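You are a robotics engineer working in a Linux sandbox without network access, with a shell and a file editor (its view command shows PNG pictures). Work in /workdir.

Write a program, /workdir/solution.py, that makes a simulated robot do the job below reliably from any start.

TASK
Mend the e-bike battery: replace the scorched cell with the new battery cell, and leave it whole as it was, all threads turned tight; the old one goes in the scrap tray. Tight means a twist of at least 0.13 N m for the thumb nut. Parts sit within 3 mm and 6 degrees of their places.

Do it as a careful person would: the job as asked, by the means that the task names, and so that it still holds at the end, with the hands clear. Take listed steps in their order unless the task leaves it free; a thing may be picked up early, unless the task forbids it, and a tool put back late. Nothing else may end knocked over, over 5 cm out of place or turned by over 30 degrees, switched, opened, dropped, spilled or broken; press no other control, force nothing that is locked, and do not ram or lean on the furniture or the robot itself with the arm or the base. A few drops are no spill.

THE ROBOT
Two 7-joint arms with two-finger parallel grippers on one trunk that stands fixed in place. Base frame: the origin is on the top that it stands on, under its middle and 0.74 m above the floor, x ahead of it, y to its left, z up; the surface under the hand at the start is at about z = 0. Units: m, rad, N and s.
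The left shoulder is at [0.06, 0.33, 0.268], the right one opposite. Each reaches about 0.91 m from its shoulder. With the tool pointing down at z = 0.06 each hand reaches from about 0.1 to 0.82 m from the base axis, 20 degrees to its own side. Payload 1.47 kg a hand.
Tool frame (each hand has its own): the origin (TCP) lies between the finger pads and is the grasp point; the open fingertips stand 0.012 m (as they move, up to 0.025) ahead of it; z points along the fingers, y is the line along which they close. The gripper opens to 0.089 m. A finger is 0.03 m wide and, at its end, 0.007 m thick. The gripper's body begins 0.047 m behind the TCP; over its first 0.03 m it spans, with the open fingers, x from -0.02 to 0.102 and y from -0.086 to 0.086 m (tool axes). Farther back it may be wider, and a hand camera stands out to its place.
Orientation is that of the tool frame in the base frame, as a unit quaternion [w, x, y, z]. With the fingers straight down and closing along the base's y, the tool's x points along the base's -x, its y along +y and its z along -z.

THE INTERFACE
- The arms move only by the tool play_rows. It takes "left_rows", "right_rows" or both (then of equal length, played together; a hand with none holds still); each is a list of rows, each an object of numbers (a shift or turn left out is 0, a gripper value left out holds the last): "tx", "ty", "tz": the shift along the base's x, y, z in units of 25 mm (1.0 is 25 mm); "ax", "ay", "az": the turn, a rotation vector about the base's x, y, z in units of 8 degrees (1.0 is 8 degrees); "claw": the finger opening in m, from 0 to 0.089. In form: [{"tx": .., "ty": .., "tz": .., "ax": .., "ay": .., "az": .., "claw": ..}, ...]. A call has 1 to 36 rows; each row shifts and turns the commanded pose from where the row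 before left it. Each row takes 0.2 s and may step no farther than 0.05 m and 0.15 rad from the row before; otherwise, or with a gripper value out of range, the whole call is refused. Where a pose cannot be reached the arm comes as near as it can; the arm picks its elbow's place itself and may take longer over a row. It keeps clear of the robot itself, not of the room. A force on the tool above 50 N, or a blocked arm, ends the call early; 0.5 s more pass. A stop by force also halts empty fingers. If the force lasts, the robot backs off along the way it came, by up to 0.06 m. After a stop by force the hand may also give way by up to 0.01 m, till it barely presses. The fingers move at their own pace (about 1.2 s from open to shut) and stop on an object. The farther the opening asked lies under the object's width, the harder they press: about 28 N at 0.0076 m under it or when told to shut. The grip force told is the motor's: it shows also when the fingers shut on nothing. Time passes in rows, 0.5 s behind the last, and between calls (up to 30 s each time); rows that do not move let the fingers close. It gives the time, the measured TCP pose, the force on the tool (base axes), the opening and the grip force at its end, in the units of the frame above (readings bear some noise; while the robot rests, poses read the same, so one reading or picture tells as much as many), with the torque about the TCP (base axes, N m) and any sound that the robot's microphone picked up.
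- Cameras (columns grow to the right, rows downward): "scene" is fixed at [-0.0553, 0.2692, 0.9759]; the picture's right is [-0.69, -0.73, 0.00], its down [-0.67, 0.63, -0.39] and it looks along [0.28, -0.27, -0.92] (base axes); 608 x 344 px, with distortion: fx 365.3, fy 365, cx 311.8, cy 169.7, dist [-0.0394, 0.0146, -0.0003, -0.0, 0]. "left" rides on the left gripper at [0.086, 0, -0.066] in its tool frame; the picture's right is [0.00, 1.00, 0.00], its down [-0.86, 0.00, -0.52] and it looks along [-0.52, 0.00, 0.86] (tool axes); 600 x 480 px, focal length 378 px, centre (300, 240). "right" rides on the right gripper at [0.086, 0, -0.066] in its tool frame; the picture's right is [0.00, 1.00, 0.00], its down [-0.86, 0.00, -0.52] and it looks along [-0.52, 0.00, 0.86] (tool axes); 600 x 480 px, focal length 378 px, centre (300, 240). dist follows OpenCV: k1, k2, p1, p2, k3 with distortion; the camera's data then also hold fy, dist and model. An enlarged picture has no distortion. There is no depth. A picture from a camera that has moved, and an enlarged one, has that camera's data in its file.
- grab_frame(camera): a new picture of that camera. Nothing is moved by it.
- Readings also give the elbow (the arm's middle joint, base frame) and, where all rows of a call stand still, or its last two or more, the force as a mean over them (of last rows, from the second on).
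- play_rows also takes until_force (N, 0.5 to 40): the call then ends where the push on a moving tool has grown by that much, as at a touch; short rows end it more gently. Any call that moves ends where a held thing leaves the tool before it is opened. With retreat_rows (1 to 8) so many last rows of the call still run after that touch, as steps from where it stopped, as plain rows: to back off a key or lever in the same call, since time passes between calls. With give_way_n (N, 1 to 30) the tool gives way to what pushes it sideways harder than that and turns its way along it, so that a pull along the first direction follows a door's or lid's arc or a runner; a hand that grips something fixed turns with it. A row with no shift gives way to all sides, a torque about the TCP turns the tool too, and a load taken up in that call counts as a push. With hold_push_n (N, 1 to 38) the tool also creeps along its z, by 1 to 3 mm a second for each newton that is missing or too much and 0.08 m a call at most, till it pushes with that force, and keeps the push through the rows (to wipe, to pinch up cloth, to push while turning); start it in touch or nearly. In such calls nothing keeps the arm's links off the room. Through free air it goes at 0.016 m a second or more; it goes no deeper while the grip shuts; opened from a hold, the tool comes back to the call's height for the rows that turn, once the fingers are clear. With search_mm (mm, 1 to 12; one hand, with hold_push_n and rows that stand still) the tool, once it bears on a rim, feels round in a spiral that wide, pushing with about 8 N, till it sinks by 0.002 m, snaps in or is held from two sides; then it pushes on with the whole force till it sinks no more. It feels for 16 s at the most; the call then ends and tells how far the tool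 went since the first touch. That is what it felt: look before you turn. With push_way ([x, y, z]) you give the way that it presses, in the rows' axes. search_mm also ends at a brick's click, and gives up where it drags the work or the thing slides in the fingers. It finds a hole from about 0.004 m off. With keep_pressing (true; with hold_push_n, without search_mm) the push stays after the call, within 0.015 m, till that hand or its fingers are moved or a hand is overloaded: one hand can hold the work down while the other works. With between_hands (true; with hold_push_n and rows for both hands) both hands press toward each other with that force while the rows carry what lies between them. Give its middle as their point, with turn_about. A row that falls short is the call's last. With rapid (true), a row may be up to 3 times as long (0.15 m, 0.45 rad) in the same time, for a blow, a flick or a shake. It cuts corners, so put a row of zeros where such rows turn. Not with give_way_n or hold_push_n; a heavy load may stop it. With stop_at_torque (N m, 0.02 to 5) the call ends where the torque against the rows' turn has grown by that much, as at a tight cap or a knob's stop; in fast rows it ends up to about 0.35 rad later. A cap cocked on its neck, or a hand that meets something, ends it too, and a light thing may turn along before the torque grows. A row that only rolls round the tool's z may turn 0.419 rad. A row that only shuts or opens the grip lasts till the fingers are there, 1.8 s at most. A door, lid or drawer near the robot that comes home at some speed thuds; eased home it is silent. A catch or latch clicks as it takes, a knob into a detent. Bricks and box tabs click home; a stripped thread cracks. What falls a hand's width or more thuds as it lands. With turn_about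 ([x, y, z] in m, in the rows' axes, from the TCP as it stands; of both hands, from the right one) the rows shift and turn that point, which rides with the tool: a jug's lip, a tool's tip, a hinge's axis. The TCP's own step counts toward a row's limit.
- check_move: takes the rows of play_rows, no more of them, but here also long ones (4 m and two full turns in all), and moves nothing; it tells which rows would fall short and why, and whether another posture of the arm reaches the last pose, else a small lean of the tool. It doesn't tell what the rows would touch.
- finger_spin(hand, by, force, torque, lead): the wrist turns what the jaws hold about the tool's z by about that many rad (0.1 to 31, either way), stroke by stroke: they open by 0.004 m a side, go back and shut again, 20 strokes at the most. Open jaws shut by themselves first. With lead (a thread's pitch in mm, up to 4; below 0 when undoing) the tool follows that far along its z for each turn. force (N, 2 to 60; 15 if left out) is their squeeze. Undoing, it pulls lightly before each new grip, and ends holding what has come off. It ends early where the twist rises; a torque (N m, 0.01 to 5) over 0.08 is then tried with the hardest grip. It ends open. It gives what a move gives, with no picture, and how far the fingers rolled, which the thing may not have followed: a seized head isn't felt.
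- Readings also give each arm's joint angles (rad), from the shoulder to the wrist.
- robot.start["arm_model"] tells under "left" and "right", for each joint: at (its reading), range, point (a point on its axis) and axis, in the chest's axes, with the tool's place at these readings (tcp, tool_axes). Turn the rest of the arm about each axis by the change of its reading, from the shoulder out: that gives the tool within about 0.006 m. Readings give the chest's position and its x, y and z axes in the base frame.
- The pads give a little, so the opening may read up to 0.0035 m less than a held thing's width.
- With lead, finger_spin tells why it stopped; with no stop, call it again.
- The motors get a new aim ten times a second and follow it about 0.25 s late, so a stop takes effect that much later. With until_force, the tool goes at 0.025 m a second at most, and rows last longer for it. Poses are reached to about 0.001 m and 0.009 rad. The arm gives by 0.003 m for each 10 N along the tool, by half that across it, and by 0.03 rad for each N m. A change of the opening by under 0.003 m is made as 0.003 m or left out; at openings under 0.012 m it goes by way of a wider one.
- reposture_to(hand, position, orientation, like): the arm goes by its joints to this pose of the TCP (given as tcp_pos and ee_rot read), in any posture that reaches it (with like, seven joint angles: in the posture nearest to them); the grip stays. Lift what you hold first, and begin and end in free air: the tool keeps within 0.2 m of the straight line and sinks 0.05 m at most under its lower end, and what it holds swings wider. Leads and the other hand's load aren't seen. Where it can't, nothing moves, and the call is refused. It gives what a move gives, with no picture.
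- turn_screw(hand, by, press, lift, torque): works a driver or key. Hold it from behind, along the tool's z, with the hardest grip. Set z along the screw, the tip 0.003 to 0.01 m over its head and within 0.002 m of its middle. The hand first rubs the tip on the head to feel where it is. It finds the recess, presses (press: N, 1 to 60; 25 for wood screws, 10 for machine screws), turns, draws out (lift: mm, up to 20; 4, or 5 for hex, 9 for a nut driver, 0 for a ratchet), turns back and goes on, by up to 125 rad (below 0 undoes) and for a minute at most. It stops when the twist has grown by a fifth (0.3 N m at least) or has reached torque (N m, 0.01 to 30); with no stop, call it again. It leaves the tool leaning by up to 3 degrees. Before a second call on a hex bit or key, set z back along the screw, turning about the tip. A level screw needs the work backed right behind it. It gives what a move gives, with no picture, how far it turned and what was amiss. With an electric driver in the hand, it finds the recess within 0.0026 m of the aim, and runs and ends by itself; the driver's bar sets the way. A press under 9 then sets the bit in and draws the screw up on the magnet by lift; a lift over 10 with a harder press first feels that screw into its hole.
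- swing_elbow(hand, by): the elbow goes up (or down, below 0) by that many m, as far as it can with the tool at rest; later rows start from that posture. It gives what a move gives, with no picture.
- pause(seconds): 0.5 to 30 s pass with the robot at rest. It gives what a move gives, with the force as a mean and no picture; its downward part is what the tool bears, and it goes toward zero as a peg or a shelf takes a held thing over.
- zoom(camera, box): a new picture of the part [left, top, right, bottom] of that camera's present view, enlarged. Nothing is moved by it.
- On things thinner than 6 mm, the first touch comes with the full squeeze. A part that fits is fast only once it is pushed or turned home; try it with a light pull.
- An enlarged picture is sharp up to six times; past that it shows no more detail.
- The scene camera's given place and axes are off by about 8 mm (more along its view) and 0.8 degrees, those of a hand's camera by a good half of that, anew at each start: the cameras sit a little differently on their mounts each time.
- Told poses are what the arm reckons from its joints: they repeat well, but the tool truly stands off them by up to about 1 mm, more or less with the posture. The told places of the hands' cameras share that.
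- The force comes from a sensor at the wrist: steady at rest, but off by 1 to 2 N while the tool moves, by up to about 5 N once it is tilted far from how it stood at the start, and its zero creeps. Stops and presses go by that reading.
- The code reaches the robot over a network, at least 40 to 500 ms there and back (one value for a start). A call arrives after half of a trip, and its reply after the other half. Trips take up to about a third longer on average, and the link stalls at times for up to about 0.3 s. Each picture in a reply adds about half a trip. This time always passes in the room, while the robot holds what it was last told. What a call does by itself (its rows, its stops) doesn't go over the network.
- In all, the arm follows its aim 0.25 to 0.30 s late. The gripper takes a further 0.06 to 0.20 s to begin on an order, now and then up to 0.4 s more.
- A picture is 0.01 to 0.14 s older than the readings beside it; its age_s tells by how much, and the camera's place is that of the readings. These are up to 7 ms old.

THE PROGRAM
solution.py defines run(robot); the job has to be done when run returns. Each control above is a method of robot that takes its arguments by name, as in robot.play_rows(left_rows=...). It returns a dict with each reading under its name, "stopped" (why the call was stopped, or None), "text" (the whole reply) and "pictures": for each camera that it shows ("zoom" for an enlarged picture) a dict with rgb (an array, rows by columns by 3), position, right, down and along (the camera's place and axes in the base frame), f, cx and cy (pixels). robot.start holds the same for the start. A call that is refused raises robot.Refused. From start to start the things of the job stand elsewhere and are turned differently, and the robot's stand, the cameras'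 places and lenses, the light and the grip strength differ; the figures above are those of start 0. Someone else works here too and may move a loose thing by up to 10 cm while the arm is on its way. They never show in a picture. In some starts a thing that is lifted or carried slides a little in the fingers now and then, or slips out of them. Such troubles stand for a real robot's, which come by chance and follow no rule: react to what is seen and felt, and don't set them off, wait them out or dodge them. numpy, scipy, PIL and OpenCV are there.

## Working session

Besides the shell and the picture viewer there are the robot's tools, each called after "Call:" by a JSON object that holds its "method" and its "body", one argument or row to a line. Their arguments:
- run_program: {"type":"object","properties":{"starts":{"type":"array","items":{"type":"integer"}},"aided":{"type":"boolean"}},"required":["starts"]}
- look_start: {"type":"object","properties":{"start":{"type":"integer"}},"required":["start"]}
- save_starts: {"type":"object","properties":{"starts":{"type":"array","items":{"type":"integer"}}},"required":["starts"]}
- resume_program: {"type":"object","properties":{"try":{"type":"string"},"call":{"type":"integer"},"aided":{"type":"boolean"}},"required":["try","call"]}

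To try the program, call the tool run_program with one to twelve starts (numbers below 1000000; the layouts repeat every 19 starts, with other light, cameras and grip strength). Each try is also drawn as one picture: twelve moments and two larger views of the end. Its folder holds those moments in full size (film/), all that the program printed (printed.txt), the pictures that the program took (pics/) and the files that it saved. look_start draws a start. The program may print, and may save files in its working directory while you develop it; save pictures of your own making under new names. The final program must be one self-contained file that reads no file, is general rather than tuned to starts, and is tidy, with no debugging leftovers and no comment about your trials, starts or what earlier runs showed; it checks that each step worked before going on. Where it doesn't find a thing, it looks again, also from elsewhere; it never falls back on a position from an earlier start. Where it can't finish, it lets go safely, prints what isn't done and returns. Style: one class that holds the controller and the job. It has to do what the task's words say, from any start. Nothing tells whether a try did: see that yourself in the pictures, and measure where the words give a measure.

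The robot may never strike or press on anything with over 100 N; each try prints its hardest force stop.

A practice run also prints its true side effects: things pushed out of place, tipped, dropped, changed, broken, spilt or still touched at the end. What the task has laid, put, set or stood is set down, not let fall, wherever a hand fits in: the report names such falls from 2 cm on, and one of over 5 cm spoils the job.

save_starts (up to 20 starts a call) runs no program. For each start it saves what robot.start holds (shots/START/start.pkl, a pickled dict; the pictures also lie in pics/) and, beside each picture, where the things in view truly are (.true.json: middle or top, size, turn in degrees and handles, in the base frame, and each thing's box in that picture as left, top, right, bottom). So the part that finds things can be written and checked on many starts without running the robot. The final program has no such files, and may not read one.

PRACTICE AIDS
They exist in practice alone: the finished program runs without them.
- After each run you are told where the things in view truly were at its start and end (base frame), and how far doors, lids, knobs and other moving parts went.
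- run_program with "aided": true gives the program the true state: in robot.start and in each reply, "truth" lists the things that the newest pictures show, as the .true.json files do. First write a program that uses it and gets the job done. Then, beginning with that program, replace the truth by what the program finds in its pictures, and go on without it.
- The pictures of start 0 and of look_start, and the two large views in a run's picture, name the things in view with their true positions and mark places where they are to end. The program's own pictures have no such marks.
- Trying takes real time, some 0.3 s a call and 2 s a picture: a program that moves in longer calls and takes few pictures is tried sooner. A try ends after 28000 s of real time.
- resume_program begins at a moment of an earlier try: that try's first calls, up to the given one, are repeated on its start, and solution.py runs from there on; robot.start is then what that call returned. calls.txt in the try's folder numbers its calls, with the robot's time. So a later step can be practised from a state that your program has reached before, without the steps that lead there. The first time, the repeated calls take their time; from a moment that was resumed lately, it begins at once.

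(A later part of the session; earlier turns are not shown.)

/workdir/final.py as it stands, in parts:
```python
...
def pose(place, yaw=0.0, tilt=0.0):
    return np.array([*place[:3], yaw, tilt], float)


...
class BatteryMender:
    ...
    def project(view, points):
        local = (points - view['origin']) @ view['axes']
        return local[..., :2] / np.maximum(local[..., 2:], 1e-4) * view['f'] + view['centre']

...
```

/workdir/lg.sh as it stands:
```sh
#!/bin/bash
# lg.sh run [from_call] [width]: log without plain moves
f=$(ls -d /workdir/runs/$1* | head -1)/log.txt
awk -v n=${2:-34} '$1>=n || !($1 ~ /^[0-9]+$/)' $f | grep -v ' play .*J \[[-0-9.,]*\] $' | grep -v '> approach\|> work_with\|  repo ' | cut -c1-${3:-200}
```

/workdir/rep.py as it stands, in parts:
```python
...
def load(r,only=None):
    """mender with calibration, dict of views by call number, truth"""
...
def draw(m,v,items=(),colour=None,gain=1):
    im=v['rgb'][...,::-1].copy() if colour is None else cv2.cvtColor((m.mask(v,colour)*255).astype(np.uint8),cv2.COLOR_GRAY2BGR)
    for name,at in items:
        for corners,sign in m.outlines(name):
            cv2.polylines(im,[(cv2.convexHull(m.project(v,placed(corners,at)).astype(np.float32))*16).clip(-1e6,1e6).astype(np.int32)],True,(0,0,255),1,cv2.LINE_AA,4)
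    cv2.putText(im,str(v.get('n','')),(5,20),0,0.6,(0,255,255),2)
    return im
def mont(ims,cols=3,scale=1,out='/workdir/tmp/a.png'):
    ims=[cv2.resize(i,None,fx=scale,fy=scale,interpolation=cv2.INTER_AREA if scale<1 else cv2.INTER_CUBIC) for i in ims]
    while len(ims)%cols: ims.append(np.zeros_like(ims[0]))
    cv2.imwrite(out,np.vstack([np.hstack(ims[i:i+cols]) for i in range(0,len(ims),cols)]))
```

```bash
cd /workdir; ./lg.sh 020 34 220
```

```text
  36   63.0   < approach = [[ 0.2757  0.0218  0.194 -90.3504  0.  ], [ 0.2764  0.1318  0.194 -90.3504  0.  ], [ 0.2764  0.1318  0.084 -90.3504  0.  ], [ 0.2764  0.1318  0.106 -90.3504  0.  ]] 
  36   63.0   > find cover
  37   63.0     < fit cover [<view 37>] [ 0.2724  0.0638  0.06  -84.    0.  ] = [[ 0.2755  0.0744  0.06  -90.3853  0.  ], 0.6114] 
  37   63.0     < fit cover [<view 37>] [  0.2924  0.1678  0.06  -100.    0.  ] = [[ 0.2763  0.1738  0.06  -90.4103  0.  ], 0.7752] 
  37   63.0     < fit cover [<view 37>] [ 0.276  0.1338  0.06  -90.4103  0.  ] = [[ 0.2759  0.1317  0.06  -90.388  0.  ], 0.9708] 
  37   63.0    < spot cover [<view 37>] [ 0.2764  0.1318  0.06  -90.3504  0.  ] 0.14 = [ 0.2759  0.1317  0.06  -90.388  0.  ] (0.8s)
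  39   66.3   < fit cover [<view 39>] [ 0.2759  0.1317  0.06  -90.388  0.  ] = [[ 0.2754  0.1317  0.06  -90.3196  0.  ], 0.975] 
  45   76.6   play 5 {'until_force': 15} aim [ 0.2755  0.1317  0.106 -90.388  0.  ] at [0.2752, 0.1327, 0.1049] w 0.0562 g 27.6 F [0.3, 0.2, -1.8] J [0.8,0.3,0.3,2.0,-0.1,0.8,-0.3] !! heard: pop
  46   77.6  < pick = True (1.1s)
  46   77.6  > put [[ 0.58  -0.18  0.046 120.   0.  ], [ 0.61  -0.18  0.046 270.   0.  ], [ 0.58  -0.18  0.046 300.   0.  ], [ 0.58  -0.21  0.046 270.   0.  ], [ 0.58  -0.18  0.046 270.   0.  ], [ 0.58  -0.24  0.046 240.
  49   89.7   < approach = [[  0.58  -0.18  0.11 -240.   0. ], [  0.58  -0.18  0.07 -240.   0. ], [  0.58  -0.18  0.15 -240.   0. ], [  0.58  -0.18  0.07 -240.   0. ]] (0.7s)
  51   93.4    play 9 {'until_force': 3.0} aim [  0.58  -0.18   0.065 -240.    0.  ] at [0.5795, -0.1794, 0.0704] w 0.0562 g 27.4 F [-0.2, 0.3, -1.6] J [0.2,0.4,0.0,1.9,-0.0,0.8,1.3] !! stopped in row 9 (right hand): the
  51   93.4   < touch_down [  0.58  -0.18  0.07 -240.   0. ] = 0.0004 
  51   93.4   > let_go
  53   96.4  < put = True (0.7s)
  53   96.4  > find cover
  54   96.4   TRUTH battery cell [0.275, 0.07, 0.043] -90.0 180
  54   96.4   TRUTH battery cell [0.275, 0.046, 0.043] -90.0 0
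  54   96.4   TRUTH battery cell [0.275, 0.022, 0.043] -90.0 180
  54   96.4   TRUTH battery cover [0.579, -0.177, 0.046] 120.0 0
  54   96.4    < fit cover [<view 54>] [  0.5475  -0.1233  0.046 -240.    0.  ] = [[  0.5477  -0.1225  0.046 -240.049   0.  ], 0.6599] 
  54   96.4    < fit cover [<view 54>] [  0.5995  -0.2153  0.046 -240.    0.  ] = [[  0.6006  -0.2142  0.046 -240.0247  0.  ], 0.8787] 
  54   96.4    < fit cover [<view 54>] [  0.6056  -0.2228  0.046 -240.0247  0.  ] = [[  0.6042  -0.2204  0.046 -240.0358  0.  ], 0.8755] 
  54   96.4   < spot cover [<view 54>] [  0.5795  -0.1793  0.0464 -240.0015  -0.1565] 0.14 = [  0.6042  -0.2204  0.046 -240.0358  0.  ] (0.8s)
  54   96.4 > take_off first nut
  54   96.4  > unscrew first nut
  57  107.1   < approach = [[ 0.2746 -0.0053  0.1545 -33.4541  0.  ], [ 0.2746 -0.0053  0.1145 -33.4541  0.  ], [  0.2746  -0.0053  0.1145 -213.4541  0.  ], [  0.2746  -0.0053  0.1545 -213.4541  0.  ]] 
  66  119.1   TRUTH battery cell [0.136, 0.144, 0.035] -12.0 0
  66  119.1   TRUTH battery cell [0.275, 0.094, 0.043] -90.0 0
  66  119.1   TRUTH battery cell [0.275, 0.07, 0.043] -90.0 180
  66  119.1   TRUTH battery cell [0.275, 0.046, 0.043] -90.0 0
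  66  119.1   TRUTH battery cell [0.275, 0.022, 0.043] -90.0 180
  66  119.1   TRUTH contact rail [0.275, 0.13, 0.083] -90.0 0
  66  119.1   TRUTH thumb nut [0.275, -0.007, 0.094] -90.0 0
  78  174.2   < comes_off = False 
  81  182.5   < comes_off = False 
  84  190.5   < comes_off = False 
  86  197.5   < comes_off = True 
  87  199.1  > put [[ 0.46  -0.36  0.006 180.   0.  ], [ 0.46  -0.36  0.006 210.   0.  ], [ 0.13  0.   0.006 270.   0.  ], [ 0.13  -0.03  0.006 270.   0.  ], [ 0.46  -0.36  0.006 240.   0.  ], [ 0.46  -0.36  0.006 150.  
  89  205.9   < approach = [[  0.46   -0.36   0.0675 -180.    0.  ], [  0.46   -0.36   0.0275 -180.    0.  ], [  0.46   -0.36   0.1075 -180.    0.  ], [  0.46   -0.36   0.0275 -180.    0.  ]] 
  91  209.4    play 9 {'until_force': 3.0} aim [  0.46   -0.36   0.0225 -180.    0.  ] at [0.4605, -0.3592, 0.0279] w 0.0199 g 27.6 F [0.0, 0.2, 0.6] J [-0.1,0.2,0.0,2.5,-0.0,0.5,-0.1] !! stopped in row 9 (right hand): t
  91  209.4   < touch_down [  0.46   -0.36   0.0275 -180.    0.  ] = 0.0004 
  91  209.4   > let_go
  93  212.4  < put = True 
  93  212.4  > find first nut
  94  212.4   TRUTH battery cell [0.136, 0.144, 0.035] -12.0 0
  94  212.4   TRUTH thumb nut [0.461, -0.359, 0.007] 131.0 0
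  94  212.4    < fit first nut [<view 94>] [  0.4566  -0.3592  0.006 -180.    0.  ] = [[  0.4599  -0.3588  0.006 -180.    0.  ], 0.6296] 
  94  212.4    < fit first nut [<view 94>] [  0.5046  -0.4792  0.006 -180.    0.  ] = [[  0.4982  -0.4805  0.006 -180.    0.  ], 0] 
  94  212.4    < fit first nut [<view 94>] [  0.4366  -0.4792  0.006 -180.    0.  ] = [[  0.4397  -0.4671  0.006 -180.    0.  ], 0] 
  94  212.4    < fit first nut [<view 94>] [  0.4726  -0.4872  0.006 -180.    0.  ] = [[  0.466  -0.4971  0.006 -180.    0.  ], 0.06977] 
  94  212.4   < spot first nut [<view 94>] [  0.4606  -0.3592  0.0064 -180.0005  0.2292] 0.14 = [  0.4599  -0.3588  0.006 -180.    0.  ] 
  94  212.4 > take_off second nut
  94  212.4  > unscrew second nut
  98  226.4   < approach = [[ 0.2764  0.2687  0.1545 -19.8731  0.  ], [ 0.2764  0.2687  0.1145 -19.8731  0.  ], [  0.2764  0.2687  0.1145 -199.8731  0.  ], [  0.2764  0.2687  0.1545 -199.8731  0.  ]] 
 107  237.7   TRUTH battery cell [0.275, 0.238, 0.043] -90.0 0
 107  237.7   TRUTH battery cell [0.136, 0.144, 0.035] -12.0 0
 107  237.7   TRUTH thumb nut [0.275, 0.267, 0.094] -90.0 0
 119  296.0   < comes_off = False 
 122  304.0   < comes_off = False 
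 125  311.9   < comes_off = False 
 128  319.9   < comes_off = False 
 130  327.6   < comes_off = True 
 131  329.4  > put [[ 0.13  0.   0.006 270.   0.  ], [ 0.13  -0.03  0.006 270.   0.  ], [ 0.13  0.   0.006 240.   0.  ], [ 0.13  0.   0.006 300.   0.  ], [ 0.13  -0.03  0.006 240.   0.  ], [ 0.16  0.03  0.006 270.   0.  
 133  334.2   < approach = [[ 0.16   0.03   0.0675 -90.    0.  ], [ 0.16   0.03   0.0275 -90.    0.  ], [ 0.16   0.03   0.1075 -90.    0.  ], [ 0.16   0.03   0.0275 -90.    0.  ]] 
 135  337.7    play 9 {'until_force': 3.0} aim [ 0.16   0.03   0.0225 -90.    0.  ] at [0.1598, 0.0306, 0.0282] w 0.0195 g 27.9 F [-0.1, 0.2, 1.0] J [0.8,0.1,0.5,2.6,-0.1,0.4,-0.2] !! stopped in row 9 (right hand): the f
 135  337.7   < touch_down [ 0.16   0.03   0.0275 -90.    0.  ] = 0.0007 
 135  337.7   > let_go
 137  340.3  < put = True 
 137  340.3  > find second nut
 138  340.3    < fit second nut [<view 138>] [0.1598 0.0267 0.006 0.   0.  ] = [[0.16  0.0281 0.006 0.   0.  ], 0.7222] 
 138  340.3   < spot second nut [<view 138>] [ 0.1598  0.0307  0.0067 -89.6754  0.3246] 0.14 = [0.16  0.0281 0.006 0.   0.  ] 
 138  340.3 > take_off bar
 138  340.3  > pick bar
 141  344.9   < approach = [[ 0.2747  0.0217  0.2155 -90.388  0.  ], [ 0.2755  0.1317  0.2155 -90.388  0.  ], [ 0.2755  0.1317  0.1055 -90.388  0.  ], [ 0.2755  0.1317  0.1275 -90.388  0.  ]] 
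 141  344.9   > find bar
 142  344.9    TRUTH thumb nut [0.16, 0.031, 0.007] 16.0 0
 142  344.9     < fit bar [<view 142>] [ 0.2795  0.1277  0.0823 -92.    0.  ] = [[ 0.2756  0.1301  0.0823 -90.314  0.  ], 0.9763] 
 142  344.9     < fit bar [<view 142>] [ 0.2756  0.1301  0.0823 -90.314  0.  ] = [[ 0.2756  0.1301  0.0823 -90.314  0.  ], 0.9763] 
 142  344.9    < spot bar [<view 142>] [ 0.2755  0.1317  0.0823 -90.388  0.  ] 0.14 = [ 0.2756  0.1301  0.0823 -90.314  0.  ] (0.5s)
 144  347.3   < fit bar [<view 144>] [ 0.2756  0.1301  0.0823 -90.314  0.  ] = [[ 0.2753  0.1303  0.0823 -90.2736  0.  ], 0.9833] 
 150  354.3   > measure_bar <view 150>
 150  354.3    < fit bar [<view 150>] [ 0.2755  0.1295  0.0822 -90.0137 -0.14 ] = [[ 0.2755  0.1298  0.0827 -90.0137  0.2328], 0.886] 
 152  357.5  < pick = True (0.9s)
 152  357.5  > put [[ 0.37  -0.3   0.0043 210.    0.  ], [ 0.52   0.    0.0043 180.    0.  ], [ 0.49  -0.21   0.0043 120.    0.  ], [ 0.49  -0.21   0.0043 300.    0.  ], [ 0.52  -0.27   0.0043 120.    0.  ], [ 0.46  -0.1
 154  365.9   < approach = [[  0.3698  -0.3001  0.0669 -150.    -0.3729], [  0.3698  -0.3001  0.0269 -150.    -0.3729], [  0.3703  -0.2998  0.1069 -150.    -0.3729], [  0.3698  -0.3001  0.0269 -150.    -0.3729]] 
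 156  369.5    play 9 {'until_force': 3.0} aim [  0.3698  -0.3001  0.0219 -150.    -0.3729] at [0.3692, -0.2996, 0.0271] w 0.0242 g 27.9 F [0.3, 0.0, 0.1] J [0.1,-0.1,-0.0,2.8,0.0,0.4,-0.4] !! stopped in row 9 (right han
 156  369.5   < touch_down [  0.3698  -0.3001  0.0269 -150.    -0.3729] = 0.0001607 
 156  369.5   > let_go
 158  372.4  < put = True 
 158  372.4  > find bar
 159  372.4   TRUTH contact rail [0.37, -0.299, 0.005] -150.0 0
 159  372.4   TRUTH thumb nut [0.461, -0.359, 0.007] 131.0 0
 159  372.4    < fit bar [<view 159>] [  0.3655  -0.3035  0.0043 -152.    0.  ] = [[  0.3699  -0.2989  0.0043 -150.2169  0.  ], 0.9873] 
 159  372.4    < fit bar [<view 159>] [  0.4575  -0.2515  0.0043 -152.    0.  ] = [[  0.4531  -0.2513  0.0043 -150.1939  0.  ], 0.9527] 
 159  372.4    < fit bar [<view 159>] [  0.3699  -0.2989  0.0043 -150.2169  0.  ] = [[  0.3699  -0.2989  0.0043 -150.2169  0.  ], 0.9873] 
 159  372.4   < spot bar [<view 159>] [  0.3695  -0.2995  0.0044 -149.9823  0.2919] 0.14 = [  0.3699  -0.2989  0.0043 -150.2169  0.  ] 
 159  372.4 > scrap_old_cell
 159  372.4  > inspect_row
 161  379.5   < approach = [[ 0.2255 0.13  0.19  -0.0589 0.  ]] 
 162  379.5  < inspect_row = [[0.9965 1.   1.   1.   0.   1.   1.   1.   1.   1.  ], [0. 0. 0. 0. 1. 0. 0. 0. 0. 0.], [1.   0.   1.   0.   0.9996 0.   1.   0.   1.   0.  ]] 
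 164  386.1  < approach = [[  0.3369  -0.1754  0.2  -150.8308  0.  ]] 
 164  386.1  > find tray
 165  386.1    < fit tray [<view 165>] [ 0.3329 -0.1754  0.013 -68.    0.  ] = [[ 0.3365 -0.1767  0.013 -66.5814  0.  ], 0.7743] 
 165  386.1    < fit tray [<view 165>] [ 0.3529 -0.2074  0.013 -56.    0.  ] = [[ 0.3522 -0.2131  0.013 -66.7578  0.  ], 0.2876] 
 165  386.1    < fit tray [<view 165>] [ 0.3249 -0.1394  0.013 -68.    0.  ] = [[ 0.3219 -0.1429  0.013 -66.6151  0.  ], 0.3142] 
 165  386.1   < spot tray [<view 165>] [ 0.3369 -0.1754  0.013 -66.8921  0.  ] 0.14 = [ 0.3365 -0.1767  0.013 -66.5814  0.  ] 
 165  386.1  > pick old cell [0]
 168  392.3   < approach = [[ 0.2755  0.1419  0.158 -90.0589  0.  ], [ 0.2755  0.1419  0.118 -90.0589  0.  ], [ 0.2755  0.1419  0.078 -90.0589  0.  ], [ 0.2755  0.1419  0.1  -90.0589  0.  ]] 
 175  401.4  < pick = True 
 175  401.4  > put ~ [tray]
 177  407.7   < approach = [[  0.3365  -0.1767  0.114 -150.9892  0.  ], [  0.3365  -0.1767  0.074 -150.9892  0.  ], [  0.3365  -0.1767  0.154 -150.9892  0.  ], [  0.3365  -0.1767  0.074 -150.9892  0.  ]] 
 179  411.2    play 9 {'until_force': 3.0} aim [  0.3365  -0.1767  0.069 -150.9892  0.  ] at [0.3373, -0.1766, 0.074] w 0.0207 g 27.4 F [-0.2, 0.4, 0.5] J [0.3,-0.2,0.2,2.8,0.1,0.6,-0.0] !! stopped in row 9 (right hand):
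 179  411.2   < touch_down [  0.3365  -0.1767  0.074 -150.9892  0.  ] = -1.388e-17 
 179  411.2   > let_go
 181  414.0  < put = True 
 181  414.0 > fit_new_cell
 181  414.0  > pick new cell
 184  418.6   < approach = [[  0.1371  0.1453  0.15  -144.2176  0.  ], [  0.1371  0.1453  0.11  -144.2176  0.  ], [  0.1371  0.1453  0.07  -144.2176  0.  ], [ 0.1371  0.1453  0.07  -54.2176  0.  ], [ 0.1371  0.1453  0.09
 184  418.6   > find new cell
 185  418.6     < fit new cell [<view 185>] [  0.1371  0.1453  0.035 -180.    0.  ] = [[  0.1375  0.1449  0.035 -180.    0.  ], 0.8482] 
 185  418.6    < spot new cell [<view 185>] [  0.1371  0.1453  0.035 -180.    0.  ] 0.14 = [  0.1375  0.1449  0.035 -180.    0.  ] 
 187  420.0   < fit new cell [<view 187>] [  0.1375  0.1449  0.035 -180.    0.  ] = [[  0.1374  0.1444  0.035 -180.    0.  ], 0.7857] 
 191  425.9   TRUTH thumb nut [0.16, 0.031, 0.007] 16.0 0
 196  433.6  < pick = True (0.6s)
 196  433.6  > seat ~ 0.003
 198  437.1   < approach = [[ 0.2761  0.1419  0.184 -90.0589  0.  ], [ 0.2761  0.1419  0.078 -90.0589  0.  ]] 
 202  447.8    play 2 {'until_force': 3.0} aim [ 0.2761  0.1419  0.073 -90.0589  0.  ] at [0.2756, 0.1418, 0.0776] w 0.0207 g 28.2 F [-0.3, 0.7, 0.9] J [0.4,0.5,0.8,2.0,-0.5,0.8,-0.1] !! stopped in row 2 (right hand): th
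 202  447.8   < touch_down [ 0.2761  0.1419  0.078 -90.0589  0.  ] = -0.0004 
 202  447.8  < seat = [[ 0.2761  0.1419  0.184 -90.0589  0.  ], [ 0.2761  0.1419  0.078 -90.0589  0.  ]] 
 202  447.8  > let_go
 204  450.5  > inspect_row
 206  455.0   < approach = [[ 0.2255 0.13  0.19  -0.0589 0.  ]] 
 207  455.0  < inspect_row = [[0.994 1.  1.  1.  1.  1.  1.  1.  1.  1.  ], [0. 0. 0. 0. 0. 0. 0. 0. 0. 0.], [1. 0. 1. 0. 1. 0. 1. 0. 1. 0.]] 
 207  455.0 > put_on bar
 207  455.0  > pick bar
 210  463.3   < approach = [[  0.2744  -0.3536  0.1374 -150.2169  0.  ], [  0.3699  -0.2989  0.1374 -150.2169  0.  ], [  0.3699  -0.2989  0.0274 -150.2169  0.  ], [  0.3699  -0.2989  0.0494 -150.2169  0.  ]] 
 210  463.3   > find bar
 211  463.3    TRUTH battery cell [0.275, 0.142, 0.043] -48.0 0
 211  463.3    TRUTH sixteen tooth sprocket [0.15, -0.737, 0.023] -120.0 0
 211  463.3     < fit bar [<view 211>] [  0.3659  -0.3029  0.0043 -152.    0.  ] = [[  0.3701  -0.299   0.0043 -150.2314  0.  ], 0.9837] 
 211  463.3     < fit bar [<view 211>] [  0.3701  -0.299   0.0043 -150.2314  0.  ] = [[  0.3701  -0.299   0.0043 -150.2314  0.  ], 0.9837] 
 211  463.3    < spot bar [<view 211>] [  0.3699  -0.2989  0.0043 -150.2169  0.  ] 0.14 = [  0.3701  -0.299   0.0043 -150.2314  0.  ] 
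 213  465.5   TRUTH thumb nut [0.461, -0.359, 0.007] 131.0 0
 213  465.5   TRUTH scorched cell [0.337, -0.177, 0.039] -151.0 0
 213  465.5   < fit bar [<view 213>] [  0.3701  -0.299   0.0043 -150.2314  0.  ] = [[  0.37   -0.2985  0.0043 -150.2549  0.  ], 0.9895] 
 219  474.9  < pick = True (0.9s)
 219  474.9  > seat [[[ 0.2755  0.1297  0.1414 -90.0137  0.2328], [ 0.2755  0.1297  0.1059 -90.0137  0.2328]]] 0.003
 221  482.7   < approach = [[ 0.2755  0.1297  0.1414 -90.0137  0.2328], [ 0.2755  0.1297  0.1059 -90.0137  0.2328]] 
 222  482.7   > measure_bar <view 222>
 222  482.7    < fit bar [<view 222>] [ 0.2743  0.1294  0.1191 -90.2238  0.1814] = [[ 0.2743  0.1301  0.1184 -90.2238  0.658 ], 0.9522] 
 224  487.8    play 14 {'until_force': 3.0} aim [ 0.2755  0.1293  0.1017 -90.0137 -0.4766] at [0.2751, 0.13, 0.1064] w 0.0242 g 27.9 F [0.4, 0.1, 0.4] J [0.2,0.5,1.1,2.0,-0.6,0.9,-0.0] !! stopped in row 14 (right hand): 
 224  487.8   < touch_down [ 0.2755  0.1293  0.1067 -90.0137 -0.4766] = -0.0002564 
 224  487.8  < seat = [[ 0.2755  0.1297  0.1414 -90.0137  0.2328], [ 0.2755  0.1297  0.1059 -90.0137  0.2328]] 
 224  487.8  > let_go
 226  490.6 > put_on second nut
 226  490.6  > pick second nut
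 229  495.6   < approach = [[  0.16   0.0281  0.1075 -135.6091  0.  ], [  0.16   0.0281  0.0675 -135.6091  0.  ], [  0.16   0.0281  0.0275 -135.6091  0.  ], [ 0.16   0.0281  0.0275 -45.6091  0.  ], [ 0.16   0.0281  0.049
 229  495.6   > find second nut
 230  495.6    TRUTH battery cell [0.275, 0.046, 0.043] -90.0 0
 230  495.6    TRUTH battery cell [0.275, 0.022, 0.043] -90.0 180
 230  495.6    TRUTH contact rail [0.275, 0.13, 0.083] -90.0 0
 230  495.6     < fit second nut [<view 230>] [0.16  0.0281 0.006 0.   0.  ] = [[0.1579 0.0284 0.006 0.   0.  ], 0.6852] 
 230  495.6    < spot second nut [<view 230>] [0.16  0.0281 0.006 0.   0.  ] 0.14 = [0.1579 0.0284 0.006 0.   0.  ] 
 232  497.0   TRUTH battery cell [0.275, 0.142, 0.043] -48.0 0
 232  497.0   TRUTH battery cell [0.275, 0.046, 0.043] -90.0 0
 232  497.0   TRUTH battery cell [0.275, 0.022, 0.043] -90.0 180
 232  497.0   < fit second nut [<view 232>] [0.1579 0.0284 0.006 0.   0.  ] = [[0.1575 0.0275 0.006 0.   0.  ], 0.6296] 
 236  504.2   TRUTH battery cell [0.275, 0.142, 0.043] -48.0 0
 236  504.2   TRUTH thumb nut [0.159, 0.031, 0.007] 16.0 1
 239  508.6   TRUTH battery cell [0.275, 0.07, 0.043] -90.0 180
 239  508.6   TRUTH thumb nut [0.157, 0.029, 0.007] 17.0 1
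 241  511.8  < pick = True 
 241  511.8  > screw_on second nut
 241  511.8   > seat ~ 0.007
 243  516.7    < approach = [[ 0.2757  0.2669  0.1545 -19.8662  0.  ], [ 0.2757  0.2669  0.1145 -19.8662  0.  ], [  0.2757  0.2669  0.1145 -199.8662  0.  ], [  0.2757  0.2669  0.1545 -199.8662  0.  ]] 
 246  521.6     play 15 {'until_force': 3.0} aim [ 0.2757  0.2669  0.1095 -19.8662  0.  ] at [0.2753, 0.2669, 0.1186] w 0.0203 g 27.8 F [0.5, 0.9, 0.2] J [-1.4,-0.8,2.3,1.4,0.6,1.2,-1.9] !! stopped in row 14 (right hand)
 246  521.6    < touch_down [ 0.2757  0.2669  0.1145 -19.8662  0.  ] = 0.0041 
 246  521.6   < seat = [[ 0.2757  0.2669  0.1545 -19.8662  0.  ], [ 0.2757  0.2669  0.1145 -19.8662  0.  ], [  0.2757  0.2669  0.1145 -199.8662  0.  ], [  0.2757  0.2669  0.1545 -199.8662  0.  ]] 
 272  604.9   play 8 {'stop_at_torque': 0.1} aim [  0.2757  0.2669  0.1145 -199.8662  0.  ] at [0.2758, 0.2664, 0.1166] w 0.0199 g 27.8 F [0.6, -1.5, -0.1] J [-1.3,-0.9,2.3,1.4,0.7,1.2,-1.7] !! stopped in row 2 (right ha
 273  604.9  < screw_on RAISED play_rows was refused: row 2 steps farther than a row can; nothing moved
 273  604.9 < put_on RAISED play_rows was refused: row 2 steps farther than a row can; nothing moved
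 273  604.9 END real 513 s lens [-0.0007 -0.0006 -0.0043 -0.0005 0.0007 0.0048]
```

```bash
cd /workdir && awk '($1>=55 && $1<=87) || $1>=243' runs/020_start3/log.txt | grep -v TRUTH | cut -c1-330
```

```text
  55   99.5   play 1  aim [  0.5794  -0.1794  0.1804 -239.9747  -0.1948] at [0.5791, -0.1797, 0.1801] w 0.0398 g 0.1 F [0.4, 0.3, 0.1] J [0.2,0.3,0.0,1.8,-0.0,1.0,1.3] 
  55   99.5   > approach ~ [row, bar, first nut]
  57  107.1    play 33  aim [ 0.2746 -0.0053  0.1545 -33.4541  0.  ] at [0.2731, -0.006, 0.1537] w 0.0398 g 0.0 F [0.6, -0.1, -0.1] J [0.6,-0.2,0.3,2.5,0.1,0.9,-1.6] 
  57  107.1   < approach = [[ 0.2746 -0.0053  0.1545 -33.4541  0.  ], [ 0.2746 -0.0053  0.1145 -33.4541  0.  ], [  0.2746  -0.0053  0.1145 -213.4541  0.  ], [  0.2746  -0.0053  0.1545 -213.4541  0.  ]] 
  59  108.5   play 1  aim [ 0.2746 -0.0053  0.1535 -33.4541  0.  ] at [0.275, -0.0052, 0.1539] w 0.0398 g 0.1 F [0.3, 0.0, -0.1] J [0.6,-0.2,0.3,2.4,0.1,0.9,-1.6] 
  60  110.9   play 8 {'until_force': 4} aim [ 0.2746 -0.0053  0.1145 -33.4541  0.  ] at [0.2747, -0.0053, 0.1149] w 0.0398 g 0.0 F [0.6, 0.1, -0.1] J [0.6,-0.1,0.3,2.5,0.0,0.7,-1.6] 
  61  112.4   play 1  aim [ 0.2746 -0.0053  0.1145 -33.4541  0.  ] at [0.274, -0.0065, 0.1144] w 0.0203 g 27.3 F [-0.9, -2.1, 1.2] J [0.6,-0.1,0.3,2.5,0.0,0.7,-1.6] 
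  63  114.6   play 1  aim [ 0.274  -0.0061  0.1145 -33.4541  0.  ] at [0.274, -0.0066, 0.1144] w 0.0203 g 28.2 F [2.1, 2.4, 0.1] J [0.6,-0.1,0.3,2.5,0.1,0.7,-1.6] 
  64  117.5   play 5  aim [  0.274  -0.0061  0.1145 -123.4541  0.  ] at [0.2743, -0.0065, 0.1147] w 0.0304 g 0.0 F [0.2, 0.3, -0.1] J [0.5,-0.1,0.4,2.5,0.1,0.7,-0.1] 
  65  119.1   play 1  aim [  0.274  -0.0061  0.1145 -123.4541  0.  ] at [0.2753, -0.0069, 0.1146] w 0.0203 g 28.1 F [2.9, -1.3, 0.1] J [0.5,-0.1,0.4,2.5,0.1,0.7,-0.0] 
  67  120.5   play 1  aim [  0.2754  -0.0071  0.1145 -123.4541  0.  ] at [0.2753, -0.0069, 0.1146] w 0.0203 g 27.6 F [0.9, -0.1, 0.0] J [0.5,-0.1,0.4,2.5,0.1,0.7,-0.1] 
  68  125.5   play 15  aim [ 0.2754 -0.0071  0.1149 -33.4541  0.  ] at [0.2749, -0.0068, 0.1155] w 0.0203 g 28.2 F [-2.1, -1.0, 1.8] J [0.6,-0.1,0.4,2.5,0.1,0.7,-1.6] 
  69  131.0   play 19  aim [ 0.2754 -0.0071  0.1153 -33.4541  0.  ] at [0.2752, -0.0069, 0.1153] w 0.0203 g 27.0 F [-2.3, 0.1, 0.0] J [0.6,-0.1,0.4,2.5,0.1,0.7,-1.6] 
  70  136.9   play 19  aim [ 0.2754 -0.0071  0.1157 -33.4541  0.  ] at [0.2753, -0.0071, 0.1164] w 0.0203 g 27.8 F [-3.1, -1.5, 2.4] J [0.6,-0.1,0.4,2.5,0.1,0.7,-1.6] 
  71  142.8   play 19  aim [ 0.2754 -0.0071  0.1161 -33.4541  0.  ] at [0.2749, -0.0068, 0.1164] w 0.0203 g 28.3 F [-2.9, -0.6, 1.3] J [0.6,-0.1,0.4,2.5,0.1,0.7,-1.6] 
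  72  148.2   play 19  aim [ 0.2754 -0.0071  0.1165 -33.4541  0.  ] at [0.2753, -0.0071, 0.1168] w 0.0203 g 27.2 F [-2.5, 0.3, 0.1] J [0.6,-0.1,0.4,2.5,0.1,0.7,-1.6] 
  73  154.0   play 19  aim [ 0.2754 -0.0071  0.1169 -33.4541  0.  ] at [0.2746, -0.0067, 0.1178] w 0.0199 g 28.4 F [-1.6, 1.4, 0.0] J [0.6,-0.1,0.4,2.5,0.1,0.7,-1.6] 
  74  160.1   play 19  aim [ 0.2754 -0.0071  0.1173 -33.4541  0.  ] at [0.275, -0.0069, 0.1178] w 0.0199 g 28.0 F [-1.7, 0.9, 0.2] J [0.6,-0.1,0.4,2.5,0.1,0.7,-1.6] 
  75  165.9   play 19  aim [ 0.2754 -0.0071  0.1177 -33.4541  0.  ] at [0.2746, -0.0066, 0.1179] w 0.0199 g 28.1 F [-3.3, -0.4, 1.9] J [0.6,-0.1,0.4,2.5,0.1,0.7,-1.6] 
  76  171.9   play 19  aim [ 0.2754 -0.0071  0.1181 -33.4541  0.  ] at [0.2747, -0.0068, 0.1183] w 0.0199 g 28.1 F [-2.3, 0.4, 0.2] J [0.6,-0.1,0.4,2.5,0.1,0.7,-1.6] 
  77  173.2    play 3  aim [ 0.2754 -0.0071  0.1221 -33.4541  0.  ] at [0.2747, -0.0069, 0.1183] w 0.0199 g 28.0 F [0.6, 4.8, -9.9] J [0.6,-0.1,0.4,2.5,0.1,0.7,-1.6] 
  78  174.2    play 1  aim [ 0.2754 -0.0071  0.1181 -33.4541  0.  ] at [0.2747, -0.0068, 0.1183] w 0.0199 g 28.0 F [-2.5, 0.8, 0.0] J [0.6,-0.1,0.4,2.5,0.1,0.8,-1.6] 
  78  174.2   < comes_off = False 
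  79  180.2   play 19  aim [ 0.2754 -0.0071  0.1185 -33.4541  0.  ] at [0.2746, -0.007, 0.1189] w 0.0199 g 28.2 F [-2.4, 0.0, 0.2] J [0.6,-0.1,0.4,2.5,0.1,0.8,-1.6] 
  80  181.6    play 3  aim [ 0.2754 -0.0071  0.1225 -33.4541  0.  ] at [0.2746, -0.007, 0.1189] w 0.0199 g 28.3 F [0.3, 4.2, -9.3] J [0.6,-0.1,0.4,2.5,0.1,0.8,-1.6] 
  81  182.5    play 1  aim [ 0.2754 -0.0071  0.1185 -33.4541  0.  ] at [0.2747, -0.007, 0.1189] w 0.0199 g 27.6 F [-2.7, 0.6, 0.0] J [0.6,-0.1,0.4,2.5,0.1,0.8,-1.6] 
  81  182.5   < comes_off = False 
  82  188.2   play 19  aim [ 0.2754 -0.0071  0.1189 -33.4541  0.  ] at [0.2745, -0.0069, 0.1192] w 0.0199 g 27.8 F [-2.4, 0.5, -0.1] J [0.6,-0.1,0.4,2.5,0.1,0.8,-1.6] 
  83  189.5    play 3  aim [ 0.2754 -0.0071  0.1229 -33.4541  0.  ] at [0.2745, -0.0069, 0.1192] w 0.0199 g 28.3 F [0.1, 4.1, -7.2] J [0.6,-0.1,0.4,2.5,0.1,0.8,-1.6] 
  84  190.5    play 1  aim [ 0.2754 -0.0071  0.1189 -33.4541  0.  ] at [0.2746, -0.0068, 0.1192] w 0.0199 g 28.4 F [-2.1, 0.9, -0.1] J [0.6,-0.1,0.4,2.5,0.1,0.8,-1.6] 
  84  190.5   < comes_off = False 
  85  196.2   play 19  aim [ 0.2754 -0.0071  0.1193 -33.4541  0.  ] at [0.2751, -0.007, 0.1206] w 0.0199 g 28.1 F [-2.2, 0.3, 0.4] J [0.6,-0.1,0.4,2.5,0.1,0.8,-1.6] 
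  86  197.5    play 3  aim [ 0.2754 -0.0071  0.1233 -33.4541  0.  ] at [0.2759, -0.0071, 0.1246] w 0.0199 g 27.8 F [0.1, 0.3, -0.1] J [0.6,-0.1,0.4,2.5,0.1,0.8,-1.6] 
  86  197.5   < comes_off = True 
  87  199.1   play 4  aim [ 0.2754 -0.0071  0.1433 -33.4541  0.  ] at [0.2753, -0.0074, 0.1449] w 0.0199 g 27.6 F [-0.2, 0.1, 0.2] J [0.6,-0.2,0.4,2.5,0.1,0.8,-1.6] 
  87  199.1  > put [[ 0.46  -0.36  0.006 180.   0.  ], [ 0.46  -0.36  0.006 210.   0.  ], [ 0.13  0.   0.006 270.   0.  ], [ 0.13  -0.03  0.006 270.   0.  ], [ 0.46  -0.36  0.006 240.   0.  ], [ 0.46  -0.36  0.006 150.   0.  ], ..]
  87  199.1   > approach ~ [] 0.04
 243  516.7     play 19  aim [ 0.2757  0.2669  0.1545 -19.8662  0.  ] at [0.276, 0.2671, 0.1538] w 0.0203 g 28.2 F [0.3, 0.3, -0.1] J [-1.4,-0.8,2.3,1.3,0.6,1.2,-1.9] 
 243  516.7    < approach = [[ 0.2757  0.2669  0.1545 -19.8662  0.  ], [ 0.2757  0.2669  0.1145 -19.8662  0.  ], [  0.2757  0.2669  0.1145 -199.8662  0.  ], [  0.2757  0.2669  0.1545 -199.8662  0.  ]] 
 245  518.2    play 1  aim [ 0.2757  0.2669  0.1541 -19.8662  0.  ] at [0.2745, 0.2669, 0.1539] w 0.0203 g 28.2 F [-0.1, 0.3, -0.2] J [-1.4,-0.8,2.3,1.3,0.6,1.3,-1.9] 
 246  521.6     play 15 {'until_force': 3.0} aim [ 0.2757  0.2669  0.1095 -19.8662  0.  ] at [0.2753, 0.2669, 0.1186] w 0.0203 g 27.8 F [0.5, 0.9, 0.2] J [-1.4,-0.8,2.3,1.4,0.6,1.2,-1.9] !! stopped in row 14 (right hand): the force on the tool changed by as much as was asked; the commanded pose now lies on the row's line, as far
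 246  521.6    < touch_down [ 0.2757  0.2669  0.1145 -19.8662  0.  ] = 0.0041 
 246  521.6   < seat = [[ 0.2757  0.2669  0.1545 -19.8662  0.  ], [ 0.2757  0.2669  0.1145 -19.8662  0.  ], [  0.2757  0.2669  0.1145 -199.8662  0.  ], [  0.2757  0.2669  0.1545 -199.8662  0.  ]] 
 247  524.2   play 4  aim [ 0.2757  0.2669  0.1178 -19.8662  0.  ] at [0.275, 0.2669, 0.1182] w 0.0203 g 27.8 F [-0.8, 0.5, 0.7] J [-1.4,-0.8,2.3,1.4,0.6,1.2,-1.9] 
 248  526.5   play 8 {'stop_at_torque': 0.1} aim [  0.2757  0.2669  0.1174 -199.8662  0.  ] at [0.2755, 0.2668, 0.1179] w 0.0203 g 27.7 F [0.1, -0.6, 2.1] J [-1.2,-1.1,1.9,1.4,1.0,1.4,1.1] 
 249  530.4   play 11  aim [ 0.2757  0.2669  0.1174 -19.8662  0.  ] at [0.2756, 0.267, 0.1167] w 0.0203 g 28.3 F [-0.4, -1.1, 0.7] J [-1.4,-0.8,2.3,1.4,0.7,1.2,-1.9] 
 250  532.9   play 8 {'stop_at_torque': 0.1} aim [  0.2757  0.2669  0.117 -199.8662  0.  ] at [0.2751, 0.2672, 0.1164] w 0.0203 g 28.0 F [0.1, 0.3, 2.7] J [-1.2,-1.1,1.9,1.4,1.0,1.4,1.1] 
 251  536.9   play 11  aim [ 0.2757  0.2669  0.117 -19.8662  0.  ] at [0.2751, 0.2671, 0.1163] w 0.0203 g 28.1 F [-0.1, 0.4, -0.1] J [-1.4,-0.8,2.3,1.4,0.6,1.2,-1.9] 
 252  539.2   play 8 {'stop_at_torque': 0.1} aim [  0.2757  0.2669  0.1166 -199.8662  0.  ] at [0.2754, 0.267, 0.1163] w 0.0203 g 27.4 F [0.2, -1.0, 2.0] J [-1.2,-1.1,1.9,1.4,1.0,1.4,1.1] 
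 253  543.1   play 11  aim [ 0.2757  0.2669  0.1166 -19.8662  0.  ] at [0.2751, 0.267, 0.1158] w 0.0203 g 27.6 F [-0.2, -1.1, 0.2] J [-1.4,-0.8,2.3,1.4,0.6,1.2,-1.9] 
 254  545.4   play 8 {'stop_at_torque': 0.1} aim [  0.2757  0.2669  0.1162 -199.8662  0.  ] at [0.2753, 0.2669, 0.1155] w 0.0203 g 28.1 F [0.1, -0.5, 2.3] J [-1.2,-1.1,1.9,1.4,1.0,1.4,1.1] 
 255  549.5   play 11  aim [ 0.2757  0.2669  0.1162 -19.8662  0.  ] at [0.2748, 0.267, 0.116] w 0.0203 g 28.1 F [-0.5, -0.4, 0.7] J [-1.3,-0.9,2.3,1.4,0.7,1.2,-1.9] 
 256  551.9   play 8 {'stop_at_torque': 0.1} aim [  0.2757  0.2669  0.1158 -199.8662  0.  ] at [0.2753, 0.2669, 0.1157] w 0.0203 g 28.1 F [-0.4, -0.3, 2.5] J [-1.2,-1.1,1.9,1.4,1.0,1.4,1.1] 
 257  555.9   play 11  aim [ 0.2757  0.2669  0.1158 -19.8662  0.  ] at [0.2755, 0.2668, 0.1151] w 0.0203 g 28.0 F [0.2, 0.3, 0.0] J [-1.3,-0.9,2.3,1.4,0.7,1.2,-1.9] 
 258  558.3   play 8 {'stop_at_torque': 0.1} aim [  0.2757  0.2669  0.1154 -199.8662  0.  ] at [0.2752, 0.267, 0.1148] w 0.0203 g 28.2 F [-0.1, -0.4, 2.5] J [-1.2,-1.1,1.9,1.4,1.0,1.4,1.1] 
 259  562.3   play 11  aim [ 0.2757  0.2669  0.1154 -19.8662  0.  ] at [0.2749, 0.2668, 0.1144] w 0.0203 g 28.2 F [-0.7, -1.1, -0.1] J [-1.4,-0.8,2.3,1.4,0.6,1.2,-1.9] 
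 260  564.6   play 8 {'stop_at_torque': 0.1} aim [  0.2757  0.2669  0.115 -199.8662  0.  ] at [0.2754, 0.2668, 0.1142] w 0.0203 g 27.8 F [1.0, -0.3, 0.1] J [-1.2,-1.1,1.9,1.4,1.0,1.4,1.1] 
 261  568.9   play 11  aim [ 0.2757  0.2669  0.115 -19.8662  0.  ] at [0.2748, 0.2668, 0.1145] w 0.0203 g 27.5 F [-0.6, -1.0, 0.2] J [-1.4,-0.8,2.3,1.4,0.6,1.2,-1.9] 
 262  571.3   play 8 {'stop_at_torque': 0.1} aim [  0.2757  0.2669  0.1146 -199.8662  0.  ] at [0.2755, 0.2669, 0.1142] w 0.0203 g 27.6 F [0.8, -2.2, 0.1] J [-1.2,-1.1,1.9,1.4,1.0,1.4,1.1] 
 263  575.4   play 11  aim [ 0.2757  0.2669  0.1146 -19.8662  0.  ] at [0.275, 0.2669, 0.1145] w 0.0203 g 27.7 F [0.3, -0.1, 0.1] J [-1.4,-0.8,2.3,1.4,0.6,1.2,-1.9] 
 264  578.6   play 8 {'stop_at_torque': 0.1} aim [  0.2757  0.2669  0.1145 -199.8662  0.  ] at [0.2753, 0.2669, 0.1141] w 0.0203 g 28.3 F [0.7, 0.2, 0.5] J [-1.2,-1.1,1.9,1.4,1.0,1.4,1.1] 
 265  582.8   play 11  aim [ 0.2757  0.2669  0.1145 -19.8662  0.  ] at [0.2755, 0.2668, 0.116] w 0.0203 g 28.1 F [-0.6, -1.7, 0.6] J [-1.4,-0.8,2.3,1.4,0.6,1.2,-1.9] 
 266  585.4   play 8 {'stop_at_torque': 0.1} aim [  0.2757  0.2669  0.1145 -199.8662  0.  ] at [0.2753, 0.267, 0.1158] w 0.0203 g 28.3 F [1.0, 0.7, -0.1] J [-1.2,-1.1,1.9,1.3,1.0,1.4,1.1] 
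 267  589.3   play 11  aim [ 0.2757  0.2669  0.1145 -19.8662  0.  ] at [0.2756, 0.2668, 0.1148] w 0.0203 g 27.8 F [-0.8, -2.0, 1.0] J [-1.4,-0.8,2.3,1.4,0.6,1.2,-1.9] 
 268  592.5   play 8 {'stop_at_torque': 0.1} aim [  0.2757  0.2669  0.1145 -199.8662  0.  ] at [0.2753, 0.2671, 0.1145] w 0.0203 g 27.6 F [-0.1, -0.4, 2.0] J [-1.2,-1.1,1.9,1.4,1.0,1.4,1.1] 
 269  596.5   play 11  aim [ 0.2757  0.2669  0.1145 -19.8662  0.  ] at [0.2753, 0.2668, 0.1134] w 0.0203 g 28.0 F [-0.5, 0.1, -0.1] J [-1.4,-0.8,2.3,1.4,0.6,1.2,-1.9] 
 270  599.6   play 8 {'stop_at_torque': 0.1} aim [  0.2757  0.2669  0.1145 -199.8662  0.  ] at [0.2749, 0.267, 0.1131] w 0.0203 g 27.7 F [1.1, 1.2, 0.0] J [-1.2,-1.1,1.9,1.4,1.0,1.4,1.1] 
 271  603.7   play 11  aim [ 0.2757  0.2669  0.1145 -19.8662  0.  ] at [0.2746, 0.267, 0.1166] w 0.0203 g 27.9 F [-1.0, -1.7, 0.8] J [-1.4,-0.8,2.3,1.4,0.6,1.2,-1.9] 
 272  604.9   play 8 {'stop_at_torque': 0.1} aim [  0.2757  0.2669  0.1145 -199.8662  0.  ] at [0.2758, 0.2664, 0.1166] w 0.0199 g 27.8 F [0.6, -1.5, -0.1] J [-1.3,-0.9,2.3,1.4,0.7,1.2,-1.7] !! stopped in row 2 (right hand): the torque grew by the amount asked; the commanded pose is now the measured one
 273  604.9  < screw_on RAISED play_rows was refused: row 2 steps farther than a row can; nothing moved
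 273  604.9 < put_on RAISED play_rows was refused: row 2 steps farther than a row can; nothing moved
 273  604.9 END real 513 s lens [-0.0007 -0.0006 -0.0043 -0.0005 0.0007 0.0048]
```

View /workdir/runs/020_start3/film.png

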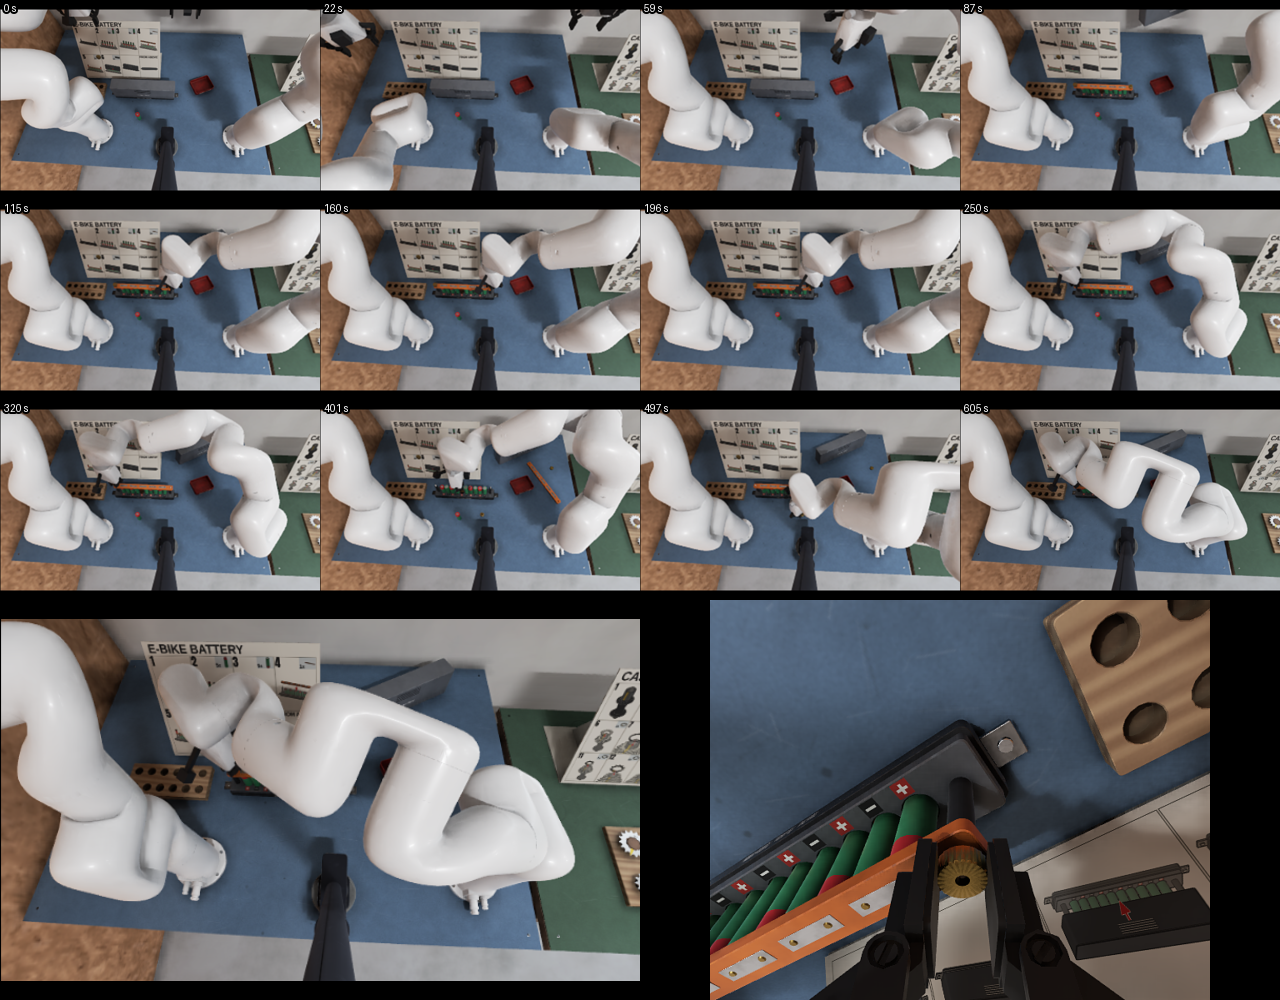

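```bash
cd /workdir && python -c "
from rep import *
m,V=load('020',only=(54,94,138,230,232,142,58))
c=pose((.579,-.177,.046),120)
ims=[draw(m,V[54],[('cover',c)],k) for k in (None,'grey','table')]
def crop(v,p,k,r=50):
    u=m.project(v,np.array(p)).astype(int); im=draw(m,v,[('first nut',pose(p))] if k else [],k); im=cv2.copyMakeBorder(im,100,100,100,100,0)[u[1]+100-40:u[1]+100+40,u[0]+100-50:u[0]+100+50]
    return cv2.resize(im,(600,480),interpolation=cv2.INTER_CUBIC)
for n,p in ((94,(.461,-.359,.006)),(138,(.16,.031,.006)),(232,(.16,.031,.006))):
    ims+=[crop(V[n],p,k) for k in (None,'brass','table')]
mont(ims,3,0.7)
"
```

```text
(no output)
```

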